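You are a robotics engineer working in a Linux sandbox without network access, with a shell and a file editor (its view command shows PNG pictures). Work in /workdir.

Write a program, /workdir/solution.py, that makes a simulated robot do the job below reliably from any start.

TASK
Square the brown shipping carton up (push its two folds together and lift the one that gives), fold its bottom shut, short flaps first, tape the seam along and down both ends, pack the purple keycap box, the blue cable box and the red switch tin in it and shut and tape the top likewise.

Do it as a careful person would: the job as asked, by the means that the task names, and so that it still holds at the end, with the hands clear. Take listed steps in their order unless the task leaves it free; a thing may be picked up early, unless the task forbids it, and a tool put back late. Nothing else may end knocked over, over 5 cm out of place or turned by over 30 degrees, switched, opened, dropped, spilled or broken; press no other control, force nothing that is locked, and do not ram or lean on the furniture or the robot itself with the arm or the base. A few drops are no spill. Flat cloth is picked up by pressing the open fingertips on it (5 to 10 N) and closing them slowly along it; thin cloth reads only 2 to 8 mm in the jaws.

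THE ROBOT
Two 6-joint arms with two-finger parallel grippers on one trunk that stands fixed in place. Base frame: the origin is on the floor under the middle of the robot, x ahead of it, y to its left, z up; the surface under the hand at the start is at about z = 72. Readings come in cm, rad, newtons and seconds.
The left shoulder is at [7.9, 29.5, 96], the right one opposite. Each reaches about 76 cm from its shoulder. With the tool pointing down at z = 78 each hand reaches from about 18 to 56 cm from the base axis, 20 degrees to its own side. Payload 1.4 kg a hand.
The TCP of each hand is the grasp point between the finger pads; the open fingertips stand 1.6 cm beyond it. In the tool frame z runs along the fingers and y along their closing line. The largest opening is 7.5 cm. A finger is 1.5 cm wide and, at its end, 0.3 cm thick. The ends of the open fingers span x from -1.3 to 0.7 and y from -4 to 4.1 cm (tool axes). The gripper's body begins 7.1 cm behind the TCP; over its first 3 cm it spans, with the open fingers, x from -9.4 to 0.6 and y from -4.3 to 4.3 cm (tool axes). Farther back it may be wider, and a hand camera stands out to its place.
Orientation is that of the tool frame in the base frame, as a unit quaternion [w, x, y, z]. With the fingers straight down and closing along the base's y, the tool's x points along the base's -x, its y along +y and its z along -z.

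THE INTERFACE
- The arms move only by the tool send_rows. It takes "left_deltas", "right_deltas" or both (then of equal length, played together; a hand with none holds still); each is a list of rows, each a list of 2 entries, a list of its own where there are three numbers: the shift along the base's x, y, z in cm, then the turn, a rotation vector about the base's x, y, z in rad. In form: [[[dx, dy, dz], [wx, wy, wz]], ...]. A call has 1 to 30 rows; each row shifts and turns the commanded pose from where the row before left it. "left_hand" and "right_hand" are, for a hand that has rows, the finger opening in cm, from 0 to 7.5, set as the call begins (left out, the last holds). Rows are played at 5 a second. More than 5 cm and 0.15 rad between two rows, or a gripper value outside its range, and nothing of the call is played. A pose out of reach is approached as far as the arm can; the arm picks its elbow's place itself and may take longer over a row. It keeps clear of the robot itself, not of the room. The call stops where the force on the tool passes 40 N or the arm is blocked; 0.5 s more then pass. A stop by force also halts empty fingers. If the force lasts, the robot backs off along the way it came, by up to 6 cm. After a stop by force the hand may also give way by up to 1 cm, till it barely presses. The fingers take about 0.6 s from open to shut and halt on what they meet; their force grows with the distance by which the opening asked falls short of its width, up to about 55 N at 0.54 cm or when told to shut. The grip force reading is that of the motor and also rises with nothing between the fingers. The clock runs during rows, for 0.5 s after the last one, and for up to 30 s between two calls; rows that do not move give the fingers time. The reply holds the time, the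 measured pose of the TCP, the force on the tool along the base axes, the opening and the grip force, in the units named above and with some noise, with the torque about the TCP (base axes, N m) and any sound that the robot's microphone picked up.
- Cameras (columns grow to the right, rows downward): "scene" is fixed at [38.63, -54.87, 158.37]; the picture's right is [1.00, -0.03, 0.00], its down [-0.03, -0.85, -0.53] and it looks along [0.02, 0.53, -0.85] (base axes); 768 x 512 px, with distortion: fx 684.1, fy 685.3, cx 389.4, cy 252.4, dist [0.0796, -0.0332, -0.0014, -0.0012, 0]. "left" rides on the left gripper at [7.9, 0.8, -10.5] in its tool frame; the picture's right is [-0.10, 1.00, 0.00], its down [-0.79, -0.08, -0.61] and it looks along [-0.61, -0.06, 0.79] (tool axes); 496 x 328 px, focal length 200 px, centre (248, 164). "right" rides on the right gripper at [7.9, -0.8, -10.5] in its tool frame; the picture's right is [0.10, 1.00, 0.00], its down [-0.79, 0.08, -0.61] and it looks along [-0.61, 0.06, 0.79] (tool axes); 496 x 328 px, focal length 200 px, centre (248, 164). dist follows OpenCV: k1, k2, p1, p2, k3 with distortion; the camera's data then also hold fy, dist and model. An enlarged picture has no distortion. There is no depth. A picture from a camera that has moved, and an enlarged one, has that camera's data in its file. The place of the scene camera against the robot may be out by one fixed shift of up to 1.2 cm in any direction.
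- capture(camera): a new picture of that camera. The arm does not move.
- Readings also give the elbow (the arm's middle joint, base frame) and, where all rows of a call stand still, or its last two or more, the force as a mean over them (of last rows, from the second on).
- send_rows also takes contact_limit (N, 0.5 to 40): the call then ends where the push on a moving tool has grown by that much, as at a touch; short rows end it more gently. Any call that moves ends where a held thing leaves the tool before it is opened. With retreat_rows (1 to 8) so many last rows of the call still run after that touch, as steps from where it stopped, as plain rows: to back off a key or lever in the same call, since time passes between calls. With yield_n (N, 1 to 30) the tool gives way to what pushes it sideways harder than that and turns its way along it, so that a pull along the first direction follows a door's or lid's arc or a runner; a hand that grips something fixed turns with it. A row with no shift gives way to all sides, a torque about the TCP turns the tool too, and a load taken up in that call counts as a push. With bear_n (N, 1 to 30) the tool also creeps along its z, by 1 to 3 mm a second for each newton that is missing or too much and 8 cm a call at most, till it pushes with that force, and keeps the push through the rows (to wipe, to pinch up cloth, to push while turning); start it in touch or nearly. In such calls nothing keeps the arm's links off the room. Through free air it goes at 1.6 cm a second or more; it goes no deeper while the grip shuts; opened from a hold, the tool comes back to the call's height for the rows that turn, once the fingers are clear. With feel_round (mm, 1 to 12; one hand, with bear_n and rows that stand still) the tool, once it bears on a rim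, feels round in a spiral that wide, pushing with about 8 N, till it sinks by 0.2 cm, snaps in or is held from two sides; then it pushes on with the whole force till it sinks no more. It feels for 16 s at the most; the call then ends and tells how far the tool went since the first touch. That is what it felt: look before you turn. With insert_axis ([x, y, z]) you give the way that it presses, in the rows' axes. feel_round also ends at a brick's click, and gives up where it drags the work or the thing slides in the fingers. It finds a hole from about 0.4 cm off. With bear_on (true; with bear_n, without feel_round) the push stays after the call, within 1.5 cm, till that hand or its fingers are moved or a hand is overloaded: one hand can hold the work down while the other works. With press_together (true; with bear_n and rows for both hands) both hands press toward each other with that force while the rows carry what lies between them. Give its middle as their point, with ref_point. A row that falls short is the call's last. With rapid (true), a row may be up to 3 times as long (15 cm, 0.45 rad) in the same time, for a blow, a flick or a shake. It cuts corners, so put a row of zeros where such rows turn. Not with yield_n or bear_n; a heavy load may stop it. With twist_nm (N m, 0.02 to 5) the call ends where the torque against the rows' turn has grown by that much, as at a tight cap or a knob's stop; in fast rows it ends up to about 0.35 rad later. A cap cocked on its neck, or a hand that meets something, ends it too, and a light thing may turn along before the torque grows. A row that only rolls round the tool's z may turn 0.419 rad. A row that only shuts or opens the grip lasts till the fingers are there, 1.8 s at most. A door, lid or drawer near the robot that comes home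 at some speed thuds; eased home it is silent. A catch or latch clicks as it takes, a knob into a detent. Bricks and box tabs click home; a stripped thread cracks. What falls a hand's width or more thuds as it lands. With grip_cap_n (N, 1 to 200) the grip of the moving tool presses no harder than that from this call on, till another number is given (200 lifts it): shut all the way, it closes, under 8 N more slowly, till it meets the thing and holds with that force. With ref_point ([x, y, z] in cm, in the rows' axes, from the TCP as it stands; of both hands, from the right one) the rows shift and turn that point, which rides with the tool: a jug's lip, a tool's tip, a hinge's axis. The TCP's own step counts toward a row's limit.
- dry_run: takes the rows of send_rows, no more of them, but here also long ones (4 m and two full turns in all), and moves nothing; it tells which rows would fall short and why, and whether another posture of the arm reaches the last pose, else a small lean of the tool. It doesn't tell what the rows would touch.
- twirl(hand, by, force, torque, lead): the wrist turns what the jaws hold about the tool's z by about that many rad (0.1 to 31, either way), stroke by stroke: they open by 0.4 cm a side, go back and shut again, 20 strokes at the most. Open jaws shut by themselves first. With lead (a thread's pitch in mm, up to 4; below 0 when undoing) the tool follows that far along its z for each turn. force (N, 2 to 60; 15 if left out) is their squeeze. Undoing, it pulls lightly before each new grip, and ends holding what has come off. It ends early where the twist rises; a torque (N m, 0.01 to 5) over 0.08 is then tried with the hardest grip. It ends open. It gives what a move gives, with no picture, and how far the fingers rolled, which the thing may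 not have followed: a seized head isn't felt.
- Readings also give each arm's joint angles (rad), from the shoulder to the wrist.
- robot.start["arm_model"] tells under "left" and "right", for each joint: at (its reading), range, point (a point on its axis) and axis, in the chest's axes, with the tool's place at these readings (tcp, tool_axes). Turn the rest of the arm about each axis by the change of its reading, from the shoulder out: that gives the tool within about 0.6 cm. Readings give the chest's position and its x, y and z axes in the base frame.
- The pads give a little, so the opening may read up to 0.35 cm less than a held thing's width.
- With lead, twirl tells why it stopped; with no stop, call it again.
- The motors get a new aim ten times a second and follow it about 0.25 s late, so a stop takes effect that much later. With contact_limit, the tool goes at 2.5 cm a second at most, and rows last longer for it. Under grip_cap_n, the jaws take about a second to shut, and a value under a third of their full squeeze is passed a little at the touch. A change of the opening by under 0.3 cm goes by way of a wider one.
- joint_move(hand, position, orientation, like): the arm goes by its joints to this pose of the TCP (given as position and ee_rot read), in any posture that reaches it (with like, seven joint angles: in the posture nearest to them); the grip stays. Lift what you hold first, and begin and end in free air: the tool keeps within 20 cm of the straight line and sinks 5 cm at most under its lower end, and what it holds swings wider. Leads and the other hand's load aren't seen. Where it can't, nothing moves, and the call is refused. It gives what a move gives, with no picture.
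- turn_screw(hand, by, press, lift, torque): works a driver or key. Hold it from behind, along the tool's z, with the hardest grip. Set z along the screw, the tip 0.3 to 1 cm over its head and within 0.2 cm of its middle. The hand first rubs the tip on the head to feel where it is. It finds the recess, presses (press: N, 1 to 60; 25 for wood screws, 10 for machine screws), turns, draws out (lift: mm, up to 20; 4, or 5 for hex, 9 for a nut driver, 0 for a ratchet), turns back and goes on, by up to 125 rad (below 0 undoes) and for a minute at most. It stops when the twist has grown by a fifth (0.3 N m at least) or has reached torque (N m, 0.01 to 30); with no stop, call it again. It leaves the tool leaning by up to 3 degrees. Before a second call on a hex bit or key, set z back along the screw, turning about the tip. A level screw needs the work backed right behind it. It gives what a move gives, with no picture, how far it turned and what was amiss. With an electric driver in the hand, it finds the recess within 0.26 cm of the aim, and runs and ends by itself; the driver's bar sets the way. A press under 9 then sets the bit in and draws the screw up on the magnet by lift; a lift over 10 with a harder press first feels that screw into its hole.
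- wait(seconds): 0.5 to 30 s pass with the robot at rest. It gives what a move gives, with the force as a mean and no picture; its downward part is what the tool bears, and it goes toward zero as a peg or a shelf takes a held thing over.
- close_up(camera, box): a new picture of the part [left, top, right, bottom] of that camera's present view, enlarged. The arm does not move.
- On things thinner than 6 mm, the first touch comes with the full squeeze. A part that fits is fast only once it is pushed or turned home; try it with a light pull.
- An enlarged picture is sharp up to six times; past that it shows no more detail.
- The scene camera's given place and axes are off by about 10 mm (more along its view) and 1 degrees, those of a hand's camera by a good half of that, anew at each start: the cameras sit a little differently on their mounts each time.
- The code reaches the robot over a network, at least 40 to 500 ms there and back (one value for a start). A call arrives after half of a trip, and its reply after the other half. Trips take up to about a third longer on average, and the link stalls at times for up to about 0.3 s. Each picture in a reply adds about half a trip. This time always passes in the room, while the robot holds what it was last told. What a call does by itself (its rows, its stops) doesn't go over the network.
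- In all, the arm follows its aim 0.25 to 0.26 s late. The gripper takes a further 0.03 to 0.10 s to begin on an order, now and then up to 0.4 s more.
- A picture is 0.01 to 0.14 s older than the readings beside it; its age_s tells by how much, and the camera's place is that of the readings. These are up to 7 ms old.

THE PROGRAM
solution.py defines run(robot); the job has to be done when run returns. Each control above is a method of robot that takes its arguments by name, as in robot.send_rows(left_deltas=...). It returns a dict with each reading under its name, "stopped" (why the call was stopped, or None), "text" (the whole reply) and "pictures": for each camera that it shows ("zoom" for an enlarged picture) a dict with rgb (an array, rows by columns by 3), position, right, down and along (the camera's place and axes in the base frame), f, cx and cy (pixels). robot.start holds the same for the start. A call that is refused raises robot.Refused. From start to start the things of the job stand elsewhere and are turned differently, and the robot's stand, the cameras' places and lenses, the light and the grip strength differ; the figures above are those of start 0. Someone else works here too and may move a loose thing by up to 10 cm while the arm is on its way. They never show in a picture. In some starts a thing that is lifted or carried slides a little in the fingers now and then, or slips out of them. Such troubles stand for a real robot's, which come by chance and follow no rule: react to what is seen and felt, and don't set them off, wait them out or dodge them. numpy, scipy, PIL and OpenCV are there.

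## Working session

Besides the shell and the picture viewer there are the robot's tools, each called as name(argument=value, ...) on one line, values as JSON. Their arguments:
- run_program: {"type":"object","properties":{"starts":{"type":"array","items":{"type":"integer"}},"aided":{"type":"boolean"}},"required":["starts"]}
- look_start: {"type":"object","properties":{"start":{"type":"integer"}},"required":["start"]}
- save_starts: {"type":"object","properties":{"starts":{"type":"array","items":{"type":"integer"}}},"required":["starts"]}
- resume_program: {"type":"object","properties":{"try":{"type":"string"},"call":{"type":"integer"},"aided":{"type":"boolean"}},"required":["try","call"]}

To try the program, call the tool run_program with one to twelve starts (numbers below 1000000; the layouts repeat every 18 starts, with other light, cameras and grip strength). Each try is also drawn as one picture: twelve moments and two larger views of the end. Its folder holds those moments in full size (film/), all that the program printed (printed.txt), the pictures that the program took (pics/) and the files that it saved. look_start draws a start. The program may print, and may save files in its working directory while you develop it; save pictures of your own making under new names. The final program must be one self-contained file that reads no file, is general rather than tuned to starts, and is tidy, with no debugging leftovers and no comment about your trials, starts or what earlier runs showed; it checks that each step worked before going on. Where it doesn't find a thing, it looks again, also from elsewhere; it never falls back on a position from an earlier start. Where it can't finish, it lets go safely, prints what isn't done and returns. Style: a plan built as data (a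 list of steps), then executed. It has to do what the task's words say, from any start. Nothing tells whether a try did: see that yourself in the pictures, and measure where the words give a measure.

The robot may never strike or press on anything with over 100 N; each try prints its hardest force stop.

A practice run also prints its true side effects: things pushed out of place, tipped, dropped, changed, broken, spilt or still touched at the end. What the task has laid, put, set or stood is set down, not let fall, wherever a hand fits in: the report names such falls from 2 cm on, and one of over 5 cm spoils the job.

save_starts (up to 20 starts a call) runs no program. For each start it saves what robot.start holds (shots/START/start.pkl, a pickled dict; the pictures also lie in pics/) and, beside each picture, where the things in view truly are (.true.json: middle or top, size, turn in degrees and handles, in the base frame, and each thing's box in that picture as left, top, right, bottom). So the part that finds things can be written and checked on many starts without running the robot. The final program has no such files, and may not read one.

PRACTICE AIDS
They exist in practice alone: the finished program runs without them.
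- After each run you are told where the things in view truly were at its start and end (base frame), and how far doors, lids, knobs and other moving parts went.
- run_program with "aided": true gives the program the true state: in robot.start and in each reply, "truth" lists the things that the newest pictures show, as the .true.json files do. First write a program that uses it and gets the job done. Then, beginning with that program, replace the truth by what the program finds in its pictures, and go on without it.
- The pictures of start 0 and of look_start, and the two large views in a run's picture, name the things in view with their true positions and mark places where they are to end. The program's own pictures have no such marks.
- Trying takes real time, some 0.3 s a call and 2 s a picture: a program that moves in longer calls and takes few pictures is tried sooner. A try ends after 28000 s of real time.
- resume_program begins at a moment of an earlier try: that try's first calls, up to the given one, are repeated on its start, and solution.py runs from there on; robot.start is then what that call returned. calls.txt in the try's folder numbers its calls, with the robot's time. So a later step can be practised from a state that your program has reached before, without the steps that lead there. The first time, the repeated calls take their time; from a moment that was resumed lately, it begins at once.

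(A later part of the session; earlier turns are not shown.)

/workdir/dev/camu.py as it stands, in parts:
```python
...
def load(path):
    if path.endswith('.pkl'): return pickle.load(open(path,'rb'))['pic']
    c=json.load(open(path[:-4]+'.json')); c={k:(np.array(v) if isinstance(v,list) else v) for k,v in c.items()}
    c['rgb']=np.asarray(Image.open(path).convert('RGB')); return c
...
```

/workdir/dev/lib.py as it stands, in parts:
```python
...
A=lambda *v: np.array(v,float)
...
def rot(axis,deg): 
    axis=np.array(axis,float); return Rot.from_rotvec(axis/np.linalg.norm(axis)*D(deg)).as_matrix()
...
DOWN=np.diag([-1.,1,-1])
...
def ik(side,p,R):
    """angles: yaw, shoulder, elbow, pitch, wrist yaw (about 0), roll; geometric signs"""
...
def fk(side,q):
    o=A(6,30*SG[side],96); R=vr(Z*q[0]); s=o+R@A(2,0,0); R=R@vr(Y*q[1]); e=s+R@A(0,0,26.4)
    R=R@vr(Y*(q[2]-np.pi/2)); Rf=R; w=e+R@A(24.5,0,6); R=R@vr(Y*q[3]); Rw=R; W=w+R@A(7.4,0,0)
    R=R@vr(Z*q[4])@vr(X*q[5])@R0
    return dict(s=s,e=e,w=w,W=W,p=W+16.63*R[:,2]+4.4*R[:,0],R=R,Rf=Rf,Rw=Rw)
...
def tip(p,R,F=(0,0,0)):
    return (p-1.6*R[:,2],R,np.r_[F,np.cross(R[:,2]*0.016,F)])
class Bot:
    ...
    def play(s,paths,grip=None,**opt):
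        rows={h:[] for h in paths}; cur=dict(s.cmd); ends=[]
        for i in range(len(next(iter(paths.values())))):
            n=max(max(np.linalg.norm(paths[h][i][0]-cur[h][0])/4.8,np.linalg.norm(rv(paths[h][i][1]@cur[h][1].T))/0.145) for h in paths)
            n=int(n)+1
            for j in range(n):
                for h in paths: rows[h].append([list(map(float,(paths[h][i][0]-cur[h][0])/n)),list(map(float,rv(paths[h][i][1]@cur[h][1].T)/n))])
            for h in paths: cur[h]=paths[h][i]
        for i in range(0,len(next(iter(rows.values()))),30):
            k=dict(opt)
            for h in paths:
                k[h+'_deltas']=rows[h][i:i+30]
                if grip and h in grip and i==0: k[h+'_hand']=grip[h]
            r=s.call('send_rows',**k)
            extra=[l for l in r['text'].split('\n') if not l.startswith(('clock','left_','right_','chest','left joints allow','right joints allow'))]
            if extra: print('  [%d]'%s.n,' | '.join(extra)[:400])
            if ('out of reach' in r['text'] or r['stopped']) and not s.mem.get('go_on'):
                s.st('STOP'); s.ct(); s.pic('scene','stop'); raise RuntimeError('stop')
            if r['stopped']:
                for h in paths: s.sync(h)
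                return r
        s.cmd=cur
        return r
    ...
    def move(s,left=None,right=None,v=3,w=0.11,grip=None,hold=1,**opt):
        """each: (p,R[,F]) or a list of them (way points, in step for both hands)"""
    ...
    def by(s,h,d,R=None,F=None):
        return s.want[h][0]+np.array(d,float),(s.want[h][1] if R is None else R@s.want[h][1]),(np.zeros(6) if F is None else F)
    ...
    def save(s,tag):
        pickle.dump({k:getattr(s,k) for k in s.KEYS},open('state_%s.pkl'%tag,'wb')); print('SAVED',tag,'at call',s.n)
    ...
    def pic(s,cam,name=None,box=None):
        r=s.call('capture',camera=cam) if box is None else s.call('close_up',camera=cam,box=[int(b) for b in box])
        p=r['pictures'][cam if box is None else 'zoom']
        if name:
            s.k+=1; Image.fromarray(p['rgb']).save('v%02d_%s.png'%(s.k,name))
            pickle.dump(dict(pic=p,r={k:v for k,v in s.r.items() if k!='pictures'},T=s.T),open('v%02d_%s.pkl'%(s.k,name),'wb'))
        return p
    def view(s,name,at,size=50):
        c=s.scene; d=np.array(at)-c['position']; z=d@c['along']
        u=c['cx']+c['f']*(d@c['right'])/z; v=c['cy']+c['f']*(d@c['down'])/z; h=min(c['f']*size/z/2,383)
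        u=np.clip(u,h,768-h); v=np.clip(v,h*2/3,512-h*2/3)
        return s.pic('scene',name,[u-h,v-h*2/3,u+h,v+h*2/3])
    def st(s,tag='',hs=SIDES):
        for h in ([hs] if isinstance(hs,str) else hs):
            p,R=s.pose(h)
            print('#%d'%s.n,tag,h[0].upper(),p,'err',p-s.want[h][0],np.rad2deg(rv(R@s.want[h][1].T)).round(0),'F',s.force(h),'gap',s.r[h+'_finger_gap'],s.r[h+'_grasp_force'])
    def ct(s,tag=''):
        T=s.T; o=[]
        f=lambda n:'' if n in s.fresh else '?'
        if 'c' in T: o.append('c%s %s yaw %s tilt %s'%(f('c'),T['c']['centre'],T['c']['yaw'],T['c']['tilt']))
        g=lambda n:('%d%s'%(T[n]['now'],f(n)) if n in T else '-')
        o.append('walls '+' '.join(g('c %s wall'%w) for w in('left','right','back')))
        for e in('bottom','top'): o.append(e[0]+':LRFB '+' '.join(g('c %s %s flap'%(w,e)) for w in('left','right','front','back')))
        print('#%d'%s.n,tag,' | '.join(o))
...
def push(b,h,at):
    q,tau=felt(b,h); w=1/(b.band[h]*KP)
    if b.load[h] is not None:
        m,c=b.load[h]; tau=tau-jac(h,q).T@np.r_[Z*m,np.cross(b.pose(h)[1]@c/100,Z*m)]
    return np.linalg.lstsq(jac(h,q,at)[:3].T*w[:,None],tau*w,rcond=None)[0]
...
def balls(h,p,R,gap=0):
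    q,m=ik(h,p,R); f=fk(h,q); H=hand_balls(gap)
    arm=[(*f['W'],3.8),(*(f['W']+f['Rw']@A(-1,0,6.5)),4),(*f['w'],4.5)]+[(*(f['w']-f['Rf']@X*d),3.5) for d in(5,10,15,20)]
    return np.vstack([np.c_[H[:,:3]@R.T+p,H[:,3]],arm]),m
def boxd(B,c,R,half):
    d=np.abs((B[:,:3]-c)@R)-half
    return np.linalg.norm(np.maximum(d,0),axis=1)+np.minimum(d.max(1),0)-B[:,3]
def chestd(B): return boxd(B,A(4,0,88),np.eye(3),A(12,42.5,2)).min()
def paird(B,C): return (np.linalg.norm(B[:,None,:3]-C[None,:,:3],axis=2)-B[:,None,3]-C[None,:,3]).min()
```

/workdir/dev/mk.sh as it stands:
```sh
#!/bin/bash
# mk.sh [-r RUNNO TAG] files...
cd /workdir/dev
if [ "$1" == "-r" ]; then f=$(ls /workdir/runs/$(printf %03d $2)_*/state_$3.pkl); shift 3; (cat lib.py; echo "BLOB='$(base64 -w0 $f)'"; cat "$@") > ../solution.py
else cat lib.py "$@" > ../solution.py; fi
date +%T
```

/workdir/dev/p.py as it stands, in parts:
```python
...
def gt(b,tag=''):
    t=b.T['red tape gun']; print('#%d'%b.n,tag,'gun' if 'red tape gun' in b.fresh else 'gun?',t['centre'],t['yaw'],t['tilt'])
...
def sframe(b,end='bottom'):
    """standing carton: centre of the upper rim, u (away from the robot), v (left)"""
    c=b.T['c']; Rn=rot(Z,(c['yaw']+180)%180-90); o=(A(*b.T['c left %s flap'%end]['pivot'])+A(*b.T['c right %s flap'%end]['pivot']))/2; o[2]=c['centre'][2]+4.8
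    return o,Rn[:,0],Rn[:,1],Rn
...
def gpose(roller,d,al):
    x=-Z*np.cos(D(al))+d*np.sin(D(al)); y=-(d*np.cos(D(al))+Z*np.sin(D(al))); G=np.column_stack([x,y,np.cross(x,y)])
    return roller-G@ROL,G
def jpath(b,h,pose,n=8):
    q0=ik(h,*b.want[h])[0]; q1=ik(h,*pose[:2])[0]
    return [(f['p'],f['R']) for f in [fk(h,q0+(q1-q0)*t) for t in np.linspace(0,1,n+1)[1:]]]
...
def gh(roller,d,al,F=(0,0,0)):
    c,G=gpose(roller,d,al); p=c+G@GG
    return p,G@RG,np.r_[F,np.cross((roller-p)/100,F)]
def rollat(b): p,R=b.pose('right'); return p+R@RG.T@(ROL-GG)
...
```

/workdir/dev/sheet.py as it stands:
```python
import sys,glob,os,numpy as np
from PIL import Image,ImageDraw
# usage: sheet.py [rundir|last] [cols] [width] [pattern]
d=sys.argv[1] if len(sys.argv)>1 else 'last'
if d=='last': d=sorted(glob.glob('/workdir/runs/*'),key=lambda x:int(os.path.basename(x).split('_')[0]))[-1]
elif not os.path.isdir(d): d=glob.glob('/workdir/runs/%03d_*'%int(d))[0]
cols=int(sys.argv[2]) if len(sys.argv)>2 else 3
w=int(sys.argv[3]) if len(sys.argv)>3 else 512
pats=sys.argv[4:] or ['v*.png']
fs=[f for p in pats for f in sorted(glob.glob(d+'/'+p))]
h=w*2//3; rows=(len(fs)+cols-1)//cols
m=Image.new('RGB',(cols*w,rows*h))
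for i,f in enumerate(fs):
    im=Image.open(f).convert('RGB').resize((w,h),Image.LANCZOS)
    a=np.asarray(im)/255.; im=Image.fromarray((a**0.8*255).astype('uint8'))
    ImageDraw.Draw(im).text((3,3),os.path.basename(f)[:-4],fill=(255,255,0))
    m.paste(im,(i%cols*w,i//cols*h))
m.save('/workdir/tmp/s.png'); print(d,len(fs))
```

resume_program(try="runs/034_start2", call=136, aided=true)

```text
start 2: the program ran to its end; ended at 380 s after 23 calls; force stops 0; side effects: order tape gun is still touched; picture: runs/037_start2/film.png
truly, at the start (base frame, cm): brown shipping carton middle [45.0, -8.3, 73.1], turned -93.0 degrees; purple keycap box middle [39.6, 21.6, 74.4], turned -46.0 degrees; brown shipping carton inside top [40.8, -8.1, 80.7], turned -93.0 degrees; blue cable box middle [66.3, 14.8, 74.7], turned -93.0 degrees; red switch tin middle [58.4, 8.2, 75.0], turned -68.0 degrees; folded purple t-shirt middle [39.5, 59.9, 75.1], turned -89.0 degrees; folded purple t-shirt middle [39.2, 60.2, 73.0], turned -91.0 degrees; brown shipping carton front bottom flap middle [36.4, -7.8, 73.1], turned to 0.0 degrees (shut 90.0, open 0.0); brown shipping carton left bottom flap middle [36.9, -4.9, 73.7], turned to 0.0 degrees (shut 90.0, open 0.0); brown shipping carton back bottom flap middle [35.6, -22.8, 74.0], turned to 0.0 degrees (shut 90.0, open 0.0); brown shipping carton left wall middle [45.1, -5.2, 73.7], turned to 2.0 degrees (shut 90.0, open 0.0); brown shipping carton back wall middle [44.3, -23.2, 74.0], turned to 178.0 degrees (shut 90.0, open 0.0); packing board middle [47.6, -15.9, 72.4], turned -93.0 degrees; brown shipping carton left top flap middle [53.4, -5.6, 73.7], turned to 0.0 degrees (shut 90.0, open 0.0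); brown shipping carton front top flap middle [53.6, -8.7, 73.1], turned to 0.0 degrees (shut 90.0, open 0.0); brown shipping carton back top flap middle [52.9, -23.6, 74.0], turned to 0.0 degrees (shut 90.0, open 0.0)
truly, at the end (base frame, cm): brown shipping carton middle [39.0, -14.6, 85.3], turned -86.0 degrees; purple keycap box middle [39.6, 21.6, 74.4], turned -46.0 degrees; brown shipping carton inside top [46.6, -14.0, 89.5], turned -86.0 degrees; blue cable box middle [66.3, 14.7, 74.7], turned -93.0 degrees; red switch tin middle [59.0, 9.2, 75.0], turned -65.0 degrees; red tape gun middle [48.4, -46.1, 110.2], turned 94.0 degrees; folded purple t-shirt middle [39.5, 59.9, 75.1], turned -89.0 degrees; folded purple t-shirt middle [39.2, 60.2, 73.0], turned -91.0 degrees; brown shipping carton front bottom flap middle [42.8, -14.3, 90.1], turned to 90.2 degrees (shut 90.0, open 0.0); brown shipping carton back bottom flap middle [50.5, -13.7, 90.1], turned to 90.2 degrees (shut 90.0, open 0.0); brown shipping carton back wall middle [54.3, -13.4, 85.3], turned to 89.9 degrees (shut 90.0, open 0.0)
truly, parts that move: brown shipping carton front bottom flap turns from 90 (shut) to 0 (open) degrees: 0 at the start, 0 to 90.3 on the way, 90.2 at the end; brown shipping carton left bottom flap turns from 90 (shut) to 0 (open) degrees: 0 at the start, 0 to 90 on the way, 89.9 at the end; brown shipping carton back bottom flap turns from 90 (shut) to 0 (open) degrees: 0 at the start, 0 to 90.3 on the way, 90.2 at the end; brown shipping carton left wall turns from 90 (shut) to 0 (open) degrees: 2 at the start, 2 to 90.1 on the way, 90.1 at the end; brown shipping carton back wall turns from 90 (shut) to 0 (open) degrees: 178 at the start, 89.9 to 178 on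 the way, 89.9 at the end; brown shipping carton left top flap turns from 90 (shut) to 0 (open) degrees: 0 at the start, 0 to 1.1 on the way, 1.1 at the end; brown shipping carton front top flap turns from 90 (shut) to 0 (open) degrees: 0 at the start, -0.3 to 0.9 on the way, 0.9 at the end; brown shipping carton back top flap turns from 90 (shut) to 0 (open) degrees: 0 at the start, 0 to 0 on the way, 0 at the end
  [141] heard: rip, rip
141 (4, 1.42, 0, 0, -6) at [0.14 5.42 1.68] F [-0.19 -1.02 -6.02] [39.0, -11.1, 85.3] -87.0 90
  [142] heard: rip
142 (6, 1.42, -70, 0, -6) at [0.32 6.21 1.42] F [-0.67  0.23 -6.11] [38.9, -11.1, 85.3] -87.0 90
  [143] heard: rip
143 (8.5, 1.42, -70, 0, -5) at [0.14 8.67 1.46] F [-0.57 -0.15 -5.05] [38.8, -11.1, 85.3] -87.0 90
SAVED a at call 143
144 (11.4, 0, -70, 0, -1) at [ 0.14 12.01 -0.36] F [-0.26 -0.79 -1.42] [38.9, -11.3, 85.3] -87.0 90
145 (10.9, -1, -70, 0, -1) at [ 0.09 11.49 -1.39] F [ 0.28 -0.84 -1.38] [38.8, -11.7, 85.3] -86.0 90
146 (10.4, -2, -70, 0, -1) at [ 0.17 10.82 -2.54] F [ 0.41 -0.67 -1.15] [38.9, -12.4, 85.3] -86.0 90
147 (9.9, -3, -70, 0, -1) at [ 0.16 10.34 -3.62] F [ 0.52 -0.87 -1.32] [38.9, -12.9, 85.3] -86.0 90
148 (9.4, -4, -70, 0, -1) at [ 0.18  9.81 -4.58] F [ 0.4  -0.69 -1.11] [38.9, -13.5, 85.3] -86.0 90
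149 (8.9, -5, -70, 0, -1) at [ 0.18  9.29 -5.51] F [ 0.39 -0.68 -1.08] [38.9, -14.0, 85.3] -86.0 90
150 (8.4, -6, -70, 0, -1) at [ 0.18  8.77 -6.44] F [ 0.33 -0.59 -0.95] [39.0, -14.6, 85.3] -86.0 90
SAVED b at call 150
151 (11, -6, -70, 0, 0) at [ 0.15 11.4  -5.84] F [-0.38 -0.43 -0.16] [39.0, -14.6, 85.3] -86.0 90
  [152] heard: snap
152 (13, -6, -70, 0, 0) at [ 0.1  13.49 -5.88] F [-0.25 -0.4  -0.1 ] [39.0, -14.6, 85.3] -86.0 90
153 (15, -6, -70, 0, 0) at [ 0.12 15.47 -5.83] F [-0.24 -0.53 -0.28] [39.0, -14.6, 85.3] -86.0 90
  !IK right [45.28 22.09 93.72] [ 1.19  1.56  0.24 -0.15 -1.22 -1.14] -0.01
154 (17, -6, -70, 0, 0) at [-0.37 16.33 -5.85] F [-0.14 -0.88 -0.26] [39.0, -14.6, 85.3] -86.0 90
  !IK right [45.18 24.09 93.72] [ 1.2   1.56  0.24 -0.14 -1.23 -1.14] -0.2
155 (19, -6, -70, 0, 0) at [-1.1  16.65 -5.74] F [-0.12 -0.88 -0.3 ] [39.0, -14.6, 85.3] -86.0 90
  !IK right [45.08 26.09 93.72] [ 1.21  1.56  0.24 -0.14 -1.24 -1.14] -0.38
156 (21, -6, -70, 0, 0) at [-1.79 16.89 -5.73] F [-0.18 -0.74 -0.27] [39.0, -14.6, 85.3] -86.0 90
  !IK right [45.12 25.32 96.09] [ 1.21  1.51  0.24 -0.06 -1.23 -1.01] -0.3
```

```bash
cd /workdir/dev; python3 sheet.py last 1 700
```

```text
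/workdir/runs/037_start2 1
```

View /workdir/tmp/s.png

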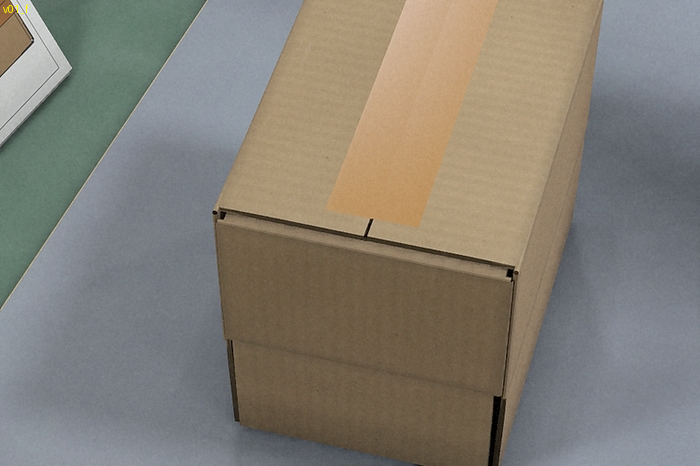

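```bash
cd /workdir/dev
cat > e13.py <<'E'
def run(robot):
    b=Bot(robot); b.pic('scene'); o,u,v,Rn=sframe(b)
    def g(*P,v_=1,du=0):
        b.move(right=[gh(o+v*s+Z*z+u*du,v,al,v*fs+Z*fz) for s,z,al,fs,fz in P],v=v_,hold=1)
        r=rollat(b); print(b.n,P[-1],((r-o)@Rn).round(1),(push(b,'right',r)@Rn).round(1))
    b.move(left=[b.by('left',Z*3+v*2),b.by('left',Z*5+v*14)]); b.move(left=jpath(b,'left',(A(20,56,98),rot(Z,60)@DOWN)))
    for al in (35,45,52,60,68,76): g((2+(al-35)/15,1.42,al,1,-6))
    b.view('tilt',o,35)
    for z in (3,4.5,6,8,10,12):
        g((4,z,20,0,0))
        if z in(4.5,8): b.view('up',o+Z*3,35)
    g((-8,4,0,0,0),du=-5)
    for k in range(8): g((-8+k*2,1.42,0,0,-1-k*.7),du=-5)
    for z in (3,4.5,6,8,10,12): g((6,z,0,0,0),du=-5)
    b.move(right=[gh(o-v*28+Z*12,v,10)]); b.view('f',o,40)
E
./mk.sh -r 34 a p.py e13.py
```

```text
02:24:12
```

resume_program(try="runs/034_start2", call=136, aided=true)

```text
start 2: the program ran to its end; ended at 393 s after 36 calls; force stops 0; side effects: order tape gun is still touched; picture: runs/038_start2/film.png
truly, at the start (base frame, cm): brown shipping carton middle [45.0, -8.3, 73.1], turned -93.0 degrees; purple keycap box middle [39.6, 21.6, 74.4], turned -46.0 degrees; brown shipping carton inside top [40.8, -8.1, 80.7], turned -93.0 degrees; blue cable box middle [66.3, 14.8, 74.7], turned -93.0 degrees; red switch tin middle [58.4, 8.2, 75.0], turned -68.0 degrees; folded purple t-shirt middle [39.5, 59.9, 75.1], turned -89.0 degrees; folded purple t-shirt middle [39.2, 60.2, 73.0], turned -91.0 degrees; brown shipping carton front bottom flap middle [36.4, -7.8, 73.1], turned to 0.0 degrees (shut 90.0, open 0.0); brown shipping carton left bottom flap middle [36.9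, -4.9, 73.7], turned to 0.0 degrees (shut 90.0, open 0.0); brown shipping carton back bottom flap middle [35.6, -22.8, 74.0], turned to 0.0 degrees (shut 90.0, open 0.0); brown shipping carton left wall middle [45.1, -5.2, 73.7], turned to 2.0 degrees (shut 90.0, open 0.0); brown shipping carton back wall middle [44.3, -23.2, 74.0], turned to 178.0 degrees (shut 90.0, open 0.0); packing board middle [47.6, -15.9, 72.4], turned -93.0 degrees; brown shipping carton left top flap middle [53.4, -5.6, 73.7], turned to 0.0 degrees (shut 90.0, open 0.0); brown shipping carton front top flap middle [53.6, -8.7, 73.1], turned to 0.0 degrees (shut 90.0, open 0.0); brown shipping carton back top flap middle [52.9, -23.6, 74.0], turned to 0.0 degrees (shut 90.0, open 0.0)
truly, at the end (base frame, cm): brown shipping carton middle [38.8, -10.9, 85.3], turned -86.0 degrees; purple keycap box middle [39.6, 21.6, 74.4], turned -46.0 degrees; brown shipping carton inside top [46.5, -10.4, 89.5], turned -86.0 degrees; blue cable box middle [66.3, 14.7, 74.7], turned -93.0 degrees; red switch tin middle [59.0, 9.2, 75.0], turned -65.0 degrees; red tape gun middle [47.2, -46.3, 115.1], turned 150.0 degrees; folded purple t-shirt middle [39.5, 59.9, 75.1], turned -89.0 degrees; folded purple t-shirt middle [39.2, 60.2, 73.0], turned -91.0 degrees; brown shipping carton right bottom flap middle [46.9, -17.3, 89.7], turned to 90.0 degrees (shut 90.0, open 0.0); brown shipping carton right wall middle [47.2, -21.1, 85.3], turned to 90.0 degrees (shut 90.0, open 0.0)
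truly, parts that move: brown shipping carton front bottom flap turns from 90 (shut) to 0 (open) degrees: 0 at the start, 0 to 90.3 on the way, 90.3 at the end; brown shipping carton left bottom flap turns from 90 (shut) to 0 (open) degrees: 0 at the start, 0 to 90 on the way, 90 at the end; brown shipping carton back bottom flap turns from 90 (shut) to 0 (open) degrees: 0 at the start, 0 to 90.3 on the way, 90.3 at the end; brown shipping carton left wall turns from 90 (shut) to 0 (open) degrees: 2 at the start, 2 to 90.1 on the way, 90 at the end; brown shipping carton back wall turns from 90 (shut) to 0 (open) degrees: 178 at the start, 89.9 to 178 on the way, 90 at the end; brown shipping carton left top flap turns from 90 (shut) to 0 (open) degrees: 0 at the start, 0 to 1.1 on the way, 1.1 at the end; brown shipping carton front top flap turns from 90 (shut) to 0 (open) degrees: 0 at the start, -5.2 to 2.5 on the way, 2.5 at the end; brown shipping carton back top flap turns from 90 (shut) to 0 (open) degrees: 0 at the start, 0 to 0 on the way, 0 at the end
141 (2.0, 1.42, 35, 1, -6) [-0.4  2.9  1.5] [-2.9 -2.2 -3.4]
142 (2.6666666666666665, 1.42, 45, 1, -6) [0.4 2.8 2.1] [-0.9  0.4 -4.9]
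143 (3.1333333333333333, 1.42, 52, 1, -6) [1.3 2.8 3.5] [ 0.4  2.4 -6.7]
144 (3.666666666666667, 1.42, 60, 1, -6) [2.2 2.7 5.1] [ 1.5  4.3 -8. ]
145 (4.2, 1.42, 68, 1, -6) [2.9 2.5 6.8] [ 2.6  6.2 -8.8]
  !IK right [ 47.76 -25.21  93.82] [-0.06  0.41  2.73 -1.55  0.2   1.28] -0.01
  [146] heard: snap
146 (4.733333333333333, 1.42, 76, 1, -6) [4.7 1.2 8.4] [ 0.4  5.7 -9.3]
  !IK right [ 47.74 -24.72  93.77] [-0.04  0.41  2.73 -1.55  0.18  1.27] -0.01
148 (4, 3, 20, 0, 0) [0.7 4.7 4. ] [-2.8 -1.7  1.1]
149 (4, 4.5, 20, 0, 0) [0.8 4.5 5.6] [-2.  -1.1  0.4]
151 (4, 6, 20, 0, 0) [0.7 4.5 7. ] [-2.4 -1.3  0.7]
152 (4, 8, 20, 0, 0) [0.8 4.5 9.1] [-2.1 -1.1  0.5]
154 (4, 10, 20, 0, 0) [ 0.8  4.4 11. ] [-1.8 -0.8  0.1]
155 (4, 12, 20, 0, 0) [ 0.8  4.4 12.7] [-0.7 -0.3 -0.7]
156 (-8, 4, 0, 0, 0) [-4.4 -7.8  4.9] [-0.1  0.2 -0.5]
157 (-8, 1.42, 0, 0, -1.0) [-5.2 -8.   1.7] [ 2.6  0.6 -3.1]
158 (-6, 1.42, 0, 0, -1.7) [-5.8 -6.  -0. ] [-0.4 -0.2  0.1]
159 (-4, 1.42, 0, 0, -2.4) [-6.4 -4.5 -1. ] [-1.2 -0.4  1.1]
160 (-2, 1.42, 0, 0, -3.0999999999999996) [-6.8 -2.9 -1.5] [-0.7 -0.1  0.3]
161 (0, 1.42, 0, 0, -3.8) [-7.  -1.2 -1.8] [-0.2 -0.1 -0.4]
162 (2, 1.42, 0, 0, -4.5) [-7.4  0.3 -2.4] [-0.  -0.  -0.4]
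163 (4, 1.42, 0, 0, -5.199999999999999) [-7.6  1.9 -2.8] [-0.4 -0.1 -0.1]
164 (6, 1.42, 0, 0, -5.8999999999999995) [-7.9  3.6 -3.2] [-0.4 -0.3 -0. ]
165 (6, 3, 0, 0, 0) [-5.   6.2  3.1] [-0.8 -0.1  0.5]
166 (6, 4.5, 0, 0, 0) [-4.4  6.7  5.2] [-1.5 -0.2 -0.3]
167 (6, 6, 0, 0, 0) [-4.5  6.6  6.6] [-1.6 -0.3  0.1]
168 (6, 8, 0, 0, 0) [-4.4  6.7  8.8] [-1.1 -0.2 -0.5]
169 (6, 10, 0, 0, 0) [-4.4  6.8 10.3] [-1.6 -0.4 -0.2]
170 (6, 12, 0, 0, 0) [-4.3  6.8 12.4] [-1.6 -0.4 -0.4]
```

```bash
cd /workdir/dev; python3 sheet.py last 2 700
```

```text
/workdir/runs/038_start2 4
```

View /workdir/tmp/s.png

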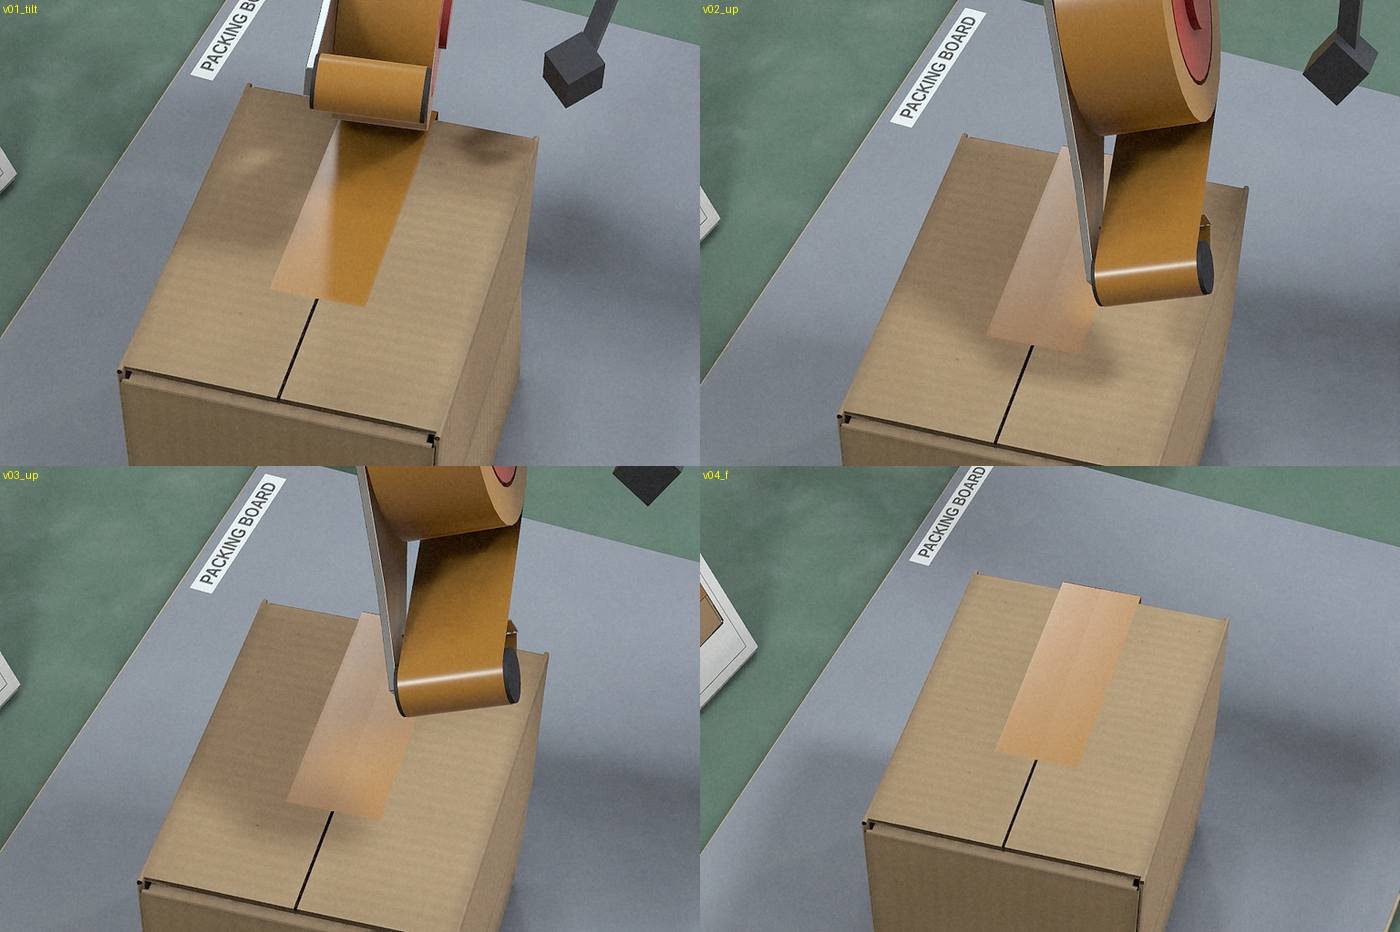

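```bash
cd /workdir/dev
cat >> lib.py <<'E'
def armballs(h,p,R,gap=0):
    B,m=balls(h,p,R,gap); f=fk(h,ik(h,p,R)[0])
    return np.vstack([B,[(*(f['s']+(f['e']-f['s'])*t),4.5) for t in(0,.2,.4,.6,.8,1)],[(*(f['e']+f['Rf']@A(2,0,5)),4.5)]]),m
GUNB=np.array([(3.25+3*np.cos(a),.78+3*np.sin(a),0,3) for a in np.arange(0,6.2,.78)]+[(x,-1.8,0,1.8) for x in(-4,-7,-10,-12,-14)]+[(x,y,z,1.3) for x,y in((14,-5.1),(12,-3),(10,-2)) for z in(-1.7,1.7)])
E
cat > t.py <<'E'
exec(open('lib.py').read()); exec(open('p.py').read())
import itertools
for xc,yc,hd in [(42,-10,95),(42,-18,95),(42,-25,95),(47,-18,95),(42,-18,110),(47,-18,110),(47,-10,110),(47,-18,130),(47,-10,130),(50,-15,145),(50,-8,160)]:
  d=rot(Z,hd)@X; u=np.cross(d,Z); out=[]
  for rim in (90.1,83.3):
    o=A(xc,yc,rim); best=(-9,)
    L=[]
    for du,s,tl,az,ro in itertools.product((-4,0,4),(-5,0,4),(0,20,40,60),(-90,-45,0),(-90,0,90)):
        R=rot(Z,az)@rot(Y,-tl)@rot(Z,ro)@DOWN; p=tip(o+u*du+d*s+Z*.2,R)[0]; B,m=armballs('left',p,R)
        if m>.08 and B[:,2].min()>rim-.7: L.append((B,m,(du,s,tl,az,ro)))
    for al in(-50,-70,-90):
        C=[];mm=9
        for s,z in((8,1.4),(12,0),(12,-6)):
            p,R,_=gh(o+d*s+Z*z,d,al); B,m=armballs('right',p,R,2.2); mm=min(mm,m*10,chestd(B)); c,G=gpose(o+d*s+Z*z,d,al)
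            C+=[B,np.c_[GUNB[:,:3]@G.T+c,GUNB[:,3]]]
        C=np.vstack(C)
        if mm<.8: continue
        for B,m,k in L: best=max(best,(round(float(paird(B,C)),1),al,k,round(float(m),2),round(float(mm),1)))
    m0=min(ik('right',*gh(o-d*12+Z*z,d,15)[:2])[1] for z in(-6,1))
    out.append((best,round(float(m0),2)))
  print(xc,yc,hd,out)
E
python3 t.py
```

```text
42 -10 95 [((2.4, -70, (-4, 0, 40, -45, 0), 1.15, 1.5), 0.36), ((0.3, -50, (-4, 0, 40, -45, 0), 1.32, 1.5), 0.21)]
42 -18 95 [((0.6, -70, (-4, 0, 40, -45, 0), 0.53, 1.5), 0.44), ((-1.5, -50, (-4, 4, 40, 0, 0), 0.48, 1.5), 0.31)]
42 -25 95 [((-0.4, -70, (-4, 4, 40, -45, 0), 0.3, 1.5), 0.58), ((-3.3, -50, (-4, 4, 40, -90, 0), 0.32, 1.5), 0.46)]
47 -18 95 [((2.5, -90, (-4, 0, 40, -45, 0), 0.27, 1.5), 0.6), ((2.6, -90, (0, 0, 40, -45, 0), 0.25, 1.5), 0.43)]
42 -18 110 [((-0.0, -70, (4, 4, 40, -90, 0), 0.24, 1.5), 0.7), ((-1.0, -50, (4, 0, 60, -90, 0), 0.71, 1.5), 0.5)]
47 -18 110 [((-0.1, -70, (-4, 4, 40, -45, 0), 0.54, 1.5), 0.78), ((-1.8, -50, (4, 0, 40, -45, -90), 0.46, 1.5), 0.56)]
47 -10 110 [((0.5, -70, (0, 4, 60, 0, 0), 0.76, 1.5), 0.79), ((-0.5, -50, (4, 0, 60, -90, 0), 0.67, 1.5), 0.5)]
47 -18 130 [((2.7, -70, (4, 0, 60, -90, 0), 0.29, 0.9), 0.49), ((-9,), 0.49)]
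47 -10 130 [((2.3, -70, (4, 0, 60, -90, 0), 0.63, 1.5), 0.66), ((1.6, -50, (4, 0, 60, -90, 0), 0.67, 1.5), 0.66)]
50 -15 145 [((2.8, -50, (4, 4, 60, -90, 90), 0.42, 1.5), 0.3), ((-9,), 0.37)]
50 -8 160 [((7.8, -50, (4, -5, 60, -90, 0), 0.13, 1.5), -0.21), ((-9,), 0.01)]
```

```bash
cd /workdir/dev; cat > t.py <<'E'
exec(open('lib.py').read()); exec(open('p.py').read())
import sys
from scipy.optimize import differential_evolution as de
def ev(x,rim,full=False):
    global RG
    xc,yc,hd,al,be,du,s,tl,az,ro=x
    RG=rot(Y,-be)@rot(Z,180)@DOWN
    d=rot(Z,hd)@X; u=np.cross(d,Z); o=A(xc,yc,rim)
    R=rot(Z,az)@rot(Y,-tl)@rot(Z,ro)@DOWN; p=tip(o+u*du+d*s+Z*.2,R)[0]; L,ml=armballs('left',p,R)
    Rn=np.column_stack([u,d,Z]); lc=boxd(L[24:],o-Z*9,Rn,A(7.9,10.9,9)).min()
    C=[];mm=9;ch=9
    for s,z in((8,1.4),(12,0),(12,-6)):
        p,R,_=gh(o+d*s+Z*z,d,al); B,m=armballs('right',p,R,2.2); mm=min(mm,m); ch=min(ch,chestd(B[:-7]),(B[:,2]-B[:,3]).min()-71); c,G=gpose(o+d*s+Z*z,d,al)
        C+=[B[32:],np.c_[GUNB[:,:3]@G.T+c,GUNB[:,3]]]
    C=np.vstack(C)
    m0=min(ik('right',*gh(o-d*13+Z*z,d,10)[:2])[1] for z in(-6,1))
    r=(paird(L,C),ml*25,mm*25,m0*25,ch*2,lc*5)
    return r if full else -min(r)
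lo,hi=map(float,sys.argv[1:3])
for rim in(83.3,90.1):
    r=de(ev,[(36,56),(-28,5),(lo,hi),(-115,-48),(-15,30),(-5,5),(-6,6),(0,70),(-120,30),(-100,100)],args=(rim,),popsize=5,maxiter=70,seed=1,polish=False)
    print(rim,r.x.round(0),np.round(ev(r.x,rim,True),1),flush=True)
E
(timeout 550 python3 t.py 65 110 > /tmp/a.txt & timeout 550 python3 t.py 125 200 > /tmp/b.txt; wait); cat /tmp/a.txt /tmp/b.txt
```

```text
83.3 [ 53.  -5. 106. -77.  -2.  -4.  -3.  40. -12.  25.] [ 6.  16.7  6.3  8.   6.8 18.5]
90.1 [  56.   -5.  108. -101.  -11.   -5.   -5.   45.  -22.   22.] [ 7.6 10.5  8.   8.6  8.5 16.9]
83.3 [ 49.  -8. 148. -48.  13.   5.  -5.  69. -90.  11.] [ 7.8  9.7  8.7  9.3  7.8 10.3]
90.1 [  36.   -9.  149.  -49.   29.    5.   -5.   62. -105.   54.] [11.5 12.  13.5 11.5 11.8 14.6]
```

```bash
cd /workdir/dev; python3 - <<'E'
s=open('t.py').read(); exec(s[:s.index('lo,hi=')])
import itertools
for xc,yc in itertools.product((44,47,50),(-14,-10,-6,-2)):
    row=[]
    for hd in(93,101,109):
        for rim in(83.3,90.1):
            v,k=min((ev((xc,yc,hd,al,be,-4,-3,40,-15,20),rim),(al,be)) for al in(-55,-65,-75,-85,-95) for be in(-8,0))
            row.append('%4.1f%4d%3d'%(-v,*k))
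    print(xc,yc,' | '.join(row))
E
```

```text
44 -14  1.3 -95  0 |  1.0 -95  0 | -1.3 -55  0 | -1.4 -75 -8 | -2.7 -55  0 | -3.0 -55 -8
44 -10  1.3 -85  0 |  3.2 -95  0 |  0.1 -55  0 |  0.2 -75  0 | -1.9 -55  0 | -1.5 -65 -8
44 -6  1.0 -65  0 |  3.5 -85 -8 |  1.2 -55  0 |  0.8 -65 -8 | -1.8 -55  0 | -0.5 -55 -8
44 -2  1.0 -55  0 |  1.6 -55 -8 |  1.7 -55  0 |  1.7 -65  0 | -1.7 -55  0 | -0.6 -55 -8
47 -14  1.5 -95  0 |  1.2 -95  0 |  1.3 -75  0 |  1.9 -95 -8 | -2.0 -55 -8 | -4.7 -75 -8
47 -10  1.3 -75  0 |  3.2 -95 -8 |  2.5 -75  0 |  2.6 -85  0 | -1.3 -55  0 | -2.1 -75 -8
47 -6  1.4 -65  0 |  3.7 -75 -8 |  3.0 -75  0 |  2.9 -85  0 | -0.5 -55  0 | -0.9 -65 -8
47 -2 -0.2 -55  0 |  2.0 -55 -8 |  3.6 -65  0 |  3.9 -75 -8 |  0.3 -55  0 |  0.1 -65 -8
50 -14  1.5 -95  0 |  0.9 -95  0 |  1.1 -95  0 | -1.7 -95 -8 |  0.2 -95 -8 | -2.7 -95  0
50 -10  1.9 -75  0 |  3.9 -95 -8 |  3.1 -85  0 |  4.5 -95  0 |  1.2 -75 -8 |  0.4 -95 -8
50 -6  0.3 -55  0 |  2.6 -65 -8 |  4.6 -75  0 |  5.7 -95 -8 |  1.7 -65 -8 |  1.0 -85 -8
50 -2 -1.3 -55 -8 |  0.2 -55 -8 |  2.3 -55  0 |  4.2 -65 -8 |  2.1 -65  0 |  1.7 -75 -8
```

```bash
cd /workdir/dev; cat > t2.py <<'E'
exec(open('lib.py').read()); exec(open('p.py').read())
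import itertools,sys
for xc,yc in itertools.product(eval(sys.argv[1]),(-26,-20,-14,-8,-2)):
  row=[]
  for hd in (130,140,150,160):
   d=rot(Z,hd)@X; u=np.cross(d,Z); Rn=np.column_stack([u,d,Z])
   for rim in (83.3,90.1):
    o=A(xc,yc,rim); best=(-9,0); L=[]
    for s,tl,az,ro in itertools.product((-4,3),(45,65),(-100,-80,-60),(10,50)):
        R=rot(Z,az)@rot(Y,-tl)@rot(Z,ro)@DOWN; p=tip(o+u*5+d*s+Z*.2,R)[0]; B,m=armballs('left',p,R)
        if m>.05 and boxd(B[24:],o-Z*9,Rn,A(7.9,10.9,9)).min()>.3: L.append((B,m))
    for be in(0,15,30):
        RG=rot(Y,-be)@rot(Z,180)@DOWN; C=[];mm=25*min(ik('right',*gh(o-d*13+Z*z,d,10)[:2])[1] for z in(-6,1))
        for s,z in((8,1.4),(12,0),(12,-6)):
            p,R,_=gh(o+d*s+Z*z,d,-50); B,m=armballs('right',p,R,2.2); mm=min(mm,m*25,2*chestd(B[:-7])); c,G=gpose(o+d*s+Z*z,d,-50)
            C+=[B[32:],np.c_[GUNB[:,:3]@G.T+c,GUNB[:,3]]]
        C=np.vstack(C)
        for B,m in L: best=max(best,(min(paird(B,C),m*25,mm),be))
    row.append('%4.1f%3d'%best)
  print(xc,yc,' | '.join(row),flush=True)
E
python3 t2.py 38,42 > /tmp/a.txt & python3 t2.py 46,50 > /tmp/b.txt; wait; cat /tmp/a.txt /tmp/b.txt
```

```text
38 -26 -1.9 30 |  4.0 30 | -1.9 30 |  2.7 15 | -5.3 30 | -4.3 15 | -9.0  0 | -9.0  0
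38 -20 -1.9 30 |  5.9 30 | -1.9 30 |  5.8 30 | -1.9 30 |  2.5 15 | -4.4 30 | -2.6 15
38 -14 -1.9 30 |  4.2 30 | -1.9 30 |  9.1 30 | -1.9 30 |  5.6 15 | -1.9 30 |  2.2 15
38 -8 -1.9 30 |  3.1 15 | -1.9 30 |  6.3 30 | -1.9 30 |  6.8 15 | -1.9 30 |  5.4 15
38 -2 -1.9 30 |  1.8  0 | -1.9 30 |  3.6 15 | -1.9 30 |  6.8 15 | -1.9 30 |  6.8 15
42 -26  0.6 15 |  3.7 15 | -1.9 30 |  2.1 15 | -7.0 15 | -7.2 15 | -9.0  0 | -9.0  0
42 -20  0.6 15 |  4.0 30 | -1.0 15 |  4.8 15 | -1.9 30 |  2.0 15 | -7.2 15 | -6.9  0
42 -14  0.6 15 |  4.0 30 | -1.0 15 |  7.2 15 | -1.1 15 |  5.3 15 | -3.8 15 | -1.8 15
42 -8  0.8  0 |  2.3 15 | -1.0 15 |  5.3 30 | -1.1 15 |  7.2 15 | -0.4 15 |  2.7 15
42 -2  0.8  0 |  1.8  0 | -1.0 15 |  3.6 15 | -1.1 15 |  6.7 15 | -0.4 15 |  5.9  0
46 -26  2.2 30 |  2.1 15 | -2.5 15 | -0.8 15 | -5.9 15 | -2.7  0 | -9.0  0 | -2.7  0
46 -20  4.0 15 |  3.7 15 |  2.6 15 |  4.8 15 | -2.9 15 | -2.0  0 | -9.0  0 | -2.8  0
46 -14  3.7 30 |  3.4 15 |  4.7 15 |  4.8 15 |  1.4 15 |  1.7 15 | -2.9 15 | -1.7  0
46 -8  2.8 15 |  2.1 30 |  4.7 15 |  4.4 15 |  1.4 15 |  6.3  0 |  0.1 15 |  1.9  0
46 -2  2.1 15 |  2.1  0 |  3.6 15 |  3.4 15 |  1.4 15 |  5.7 15 |  0.1 15 |  6.9  0
50 -26  2.1 15 |  2.1 15 | -0.5 15 | -0.2  0 | -9.0  0 | -2.1  0 | -9.0  0 | -5.7  0
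50 -20  2.1 30 |  2.1 15 |  3.6 15 |  3.2  0 | -4.8 15 | -0.3  0 | -9.0  0 | -2.1  0
50 -14  2.5 15 |  2.1 15 |  4.8 15 |  4.6  0 |  0.7 15 |  3.2  0 | -9.0  0 |  0.2  0
50 -8  2.1 30 |  2.1 15 |  4.4 15 |  3.6 15 |  3.6 15 |  7.2  0 | -6.7  0 |  1.0  0
50 -2  2.1 15 |  1.1  0 |  3.6 15 |  3.3 15 |  4.3 15 |  5.2  0 | -2.5  0 |  0.3  0
```

```bash
cd /workdir/dev; cat >> p.py <<'E'
HIGH=fk('left',A(-.3,-.35,1.75,.6,0,0)); HIGH=(HIGH['p'],HIGH['R'])
def tape(b,end='bottom',AL=-85,P=5.5):
    o,u,v,Rn=sframe(b,end); b.load['right']=(4.2,b.load['right'][1]); st=dict(du=0)
    def g(s,z,al,fs,fz,gain=.5,say=False):
        b.move(right=gh(o+u*st['du']+v*s+Z*z,v,al,v*fs+Z*fz),v=1.2,hold=1)
        r=(rollat(b)-o)@Rn; st['du']=np.clip(st['du']-gain*r[0],-1.5,1.5)
        print(b.n,'%.1f %.1f %d'%(s,z,al),r.round(1),(push(b,'right',rollat(b))@Rn).round(0),'rip'*b.r['text'].count('rip,')+'rip'*('heard: rip' in b.r['text']),'snap'*('snap' in b.r['text']))
        return r
    b.move(right=gh(o-v*15-Z*6.3,v,15)); g(-14,-6.3,15,0,0,1)
    r=g(-12.07,-6.3,15,P,0); w=r[1]
    for z in (-6.3,-4.5,-2.7,-1.2,-.6,0,.5,1,1.5,2):
        r=g(w,z,15,P,0)
        if r[1]>w+1.3: break
    for s in np.arange(r[1],1.5,2.2): r=g(s,r[2],15,0,-7)
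    b.move(left=[b.by('left',Z*3+v*2),b.by('left',Z*8+v*12)]); b.move(left=jpath(b,'left',HIGH)); b.save('m')
    for s,al in((3,0),(4.5,-30),(6,-60),(7,AL)): r=g(s,r[2],al,0,-6)
    R=rot(Z,-15)@rot(Y,-40)@rot(Z,20)@DOWN; L=o-u*4-v*3+Z*.2
    b.move(left=jpath(b,'left',tip(L+Z*14,rot(Y,-25)@R)),grip=dict(left=0)); b.move(left=tip(L+Z*2,R)); b.move(left=tip(L,R,-Z*15),v=1); b.pic('left','l'); b.pic('scene','s')
    for s in np.arange(8.8,14,.8):
        t=r[2]; r=g(s,t,AL,0,-5)
        if r[2]<t-.8: break
    r=g(r[1],t-2,AL,-2,0)
    for z in (2,2,3.5,5,6.5,7.8): r=g(r[1],t-z,AL,-P,0)
    g(r[1]+2,t-7,AL,0,0); b.ct()
    b.move(left=[tip(L+Z*2,R),tip(L+Z*14,rot(Y,-25)@R)]); b.move(left=jpath(b,'left',HIGH))
    g(16,-2,-55,0,0); g(21,5,-20,0,0)
E
sed -i "s/'left joints allow','right joints allow'/'left joints allow','right joints allow','heard: rip'/" lib.py
cat > e13.py <<'E'
def run(robot):
    b=Bot(robot); b.pic('scene'); b.bias['right']*=0; tape(b); o,u,v,Rn=sframe(b)
    b.move(right=[gh(o+v*20+Z*8,v,-10),gh(o-v*28+Z*8,v,10)]); b.save('a'); b.move(left=jpath(b,'left',(A(20,56,98),rot(Z,60)@DOWN))); b.view('f',o+v*8,35); gt(b); print(gpose(o-v*28+Z*8,v,10)[0])
E
./mk.sh -r 33 a p.py e13.py
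```

```text
02:30:41
```

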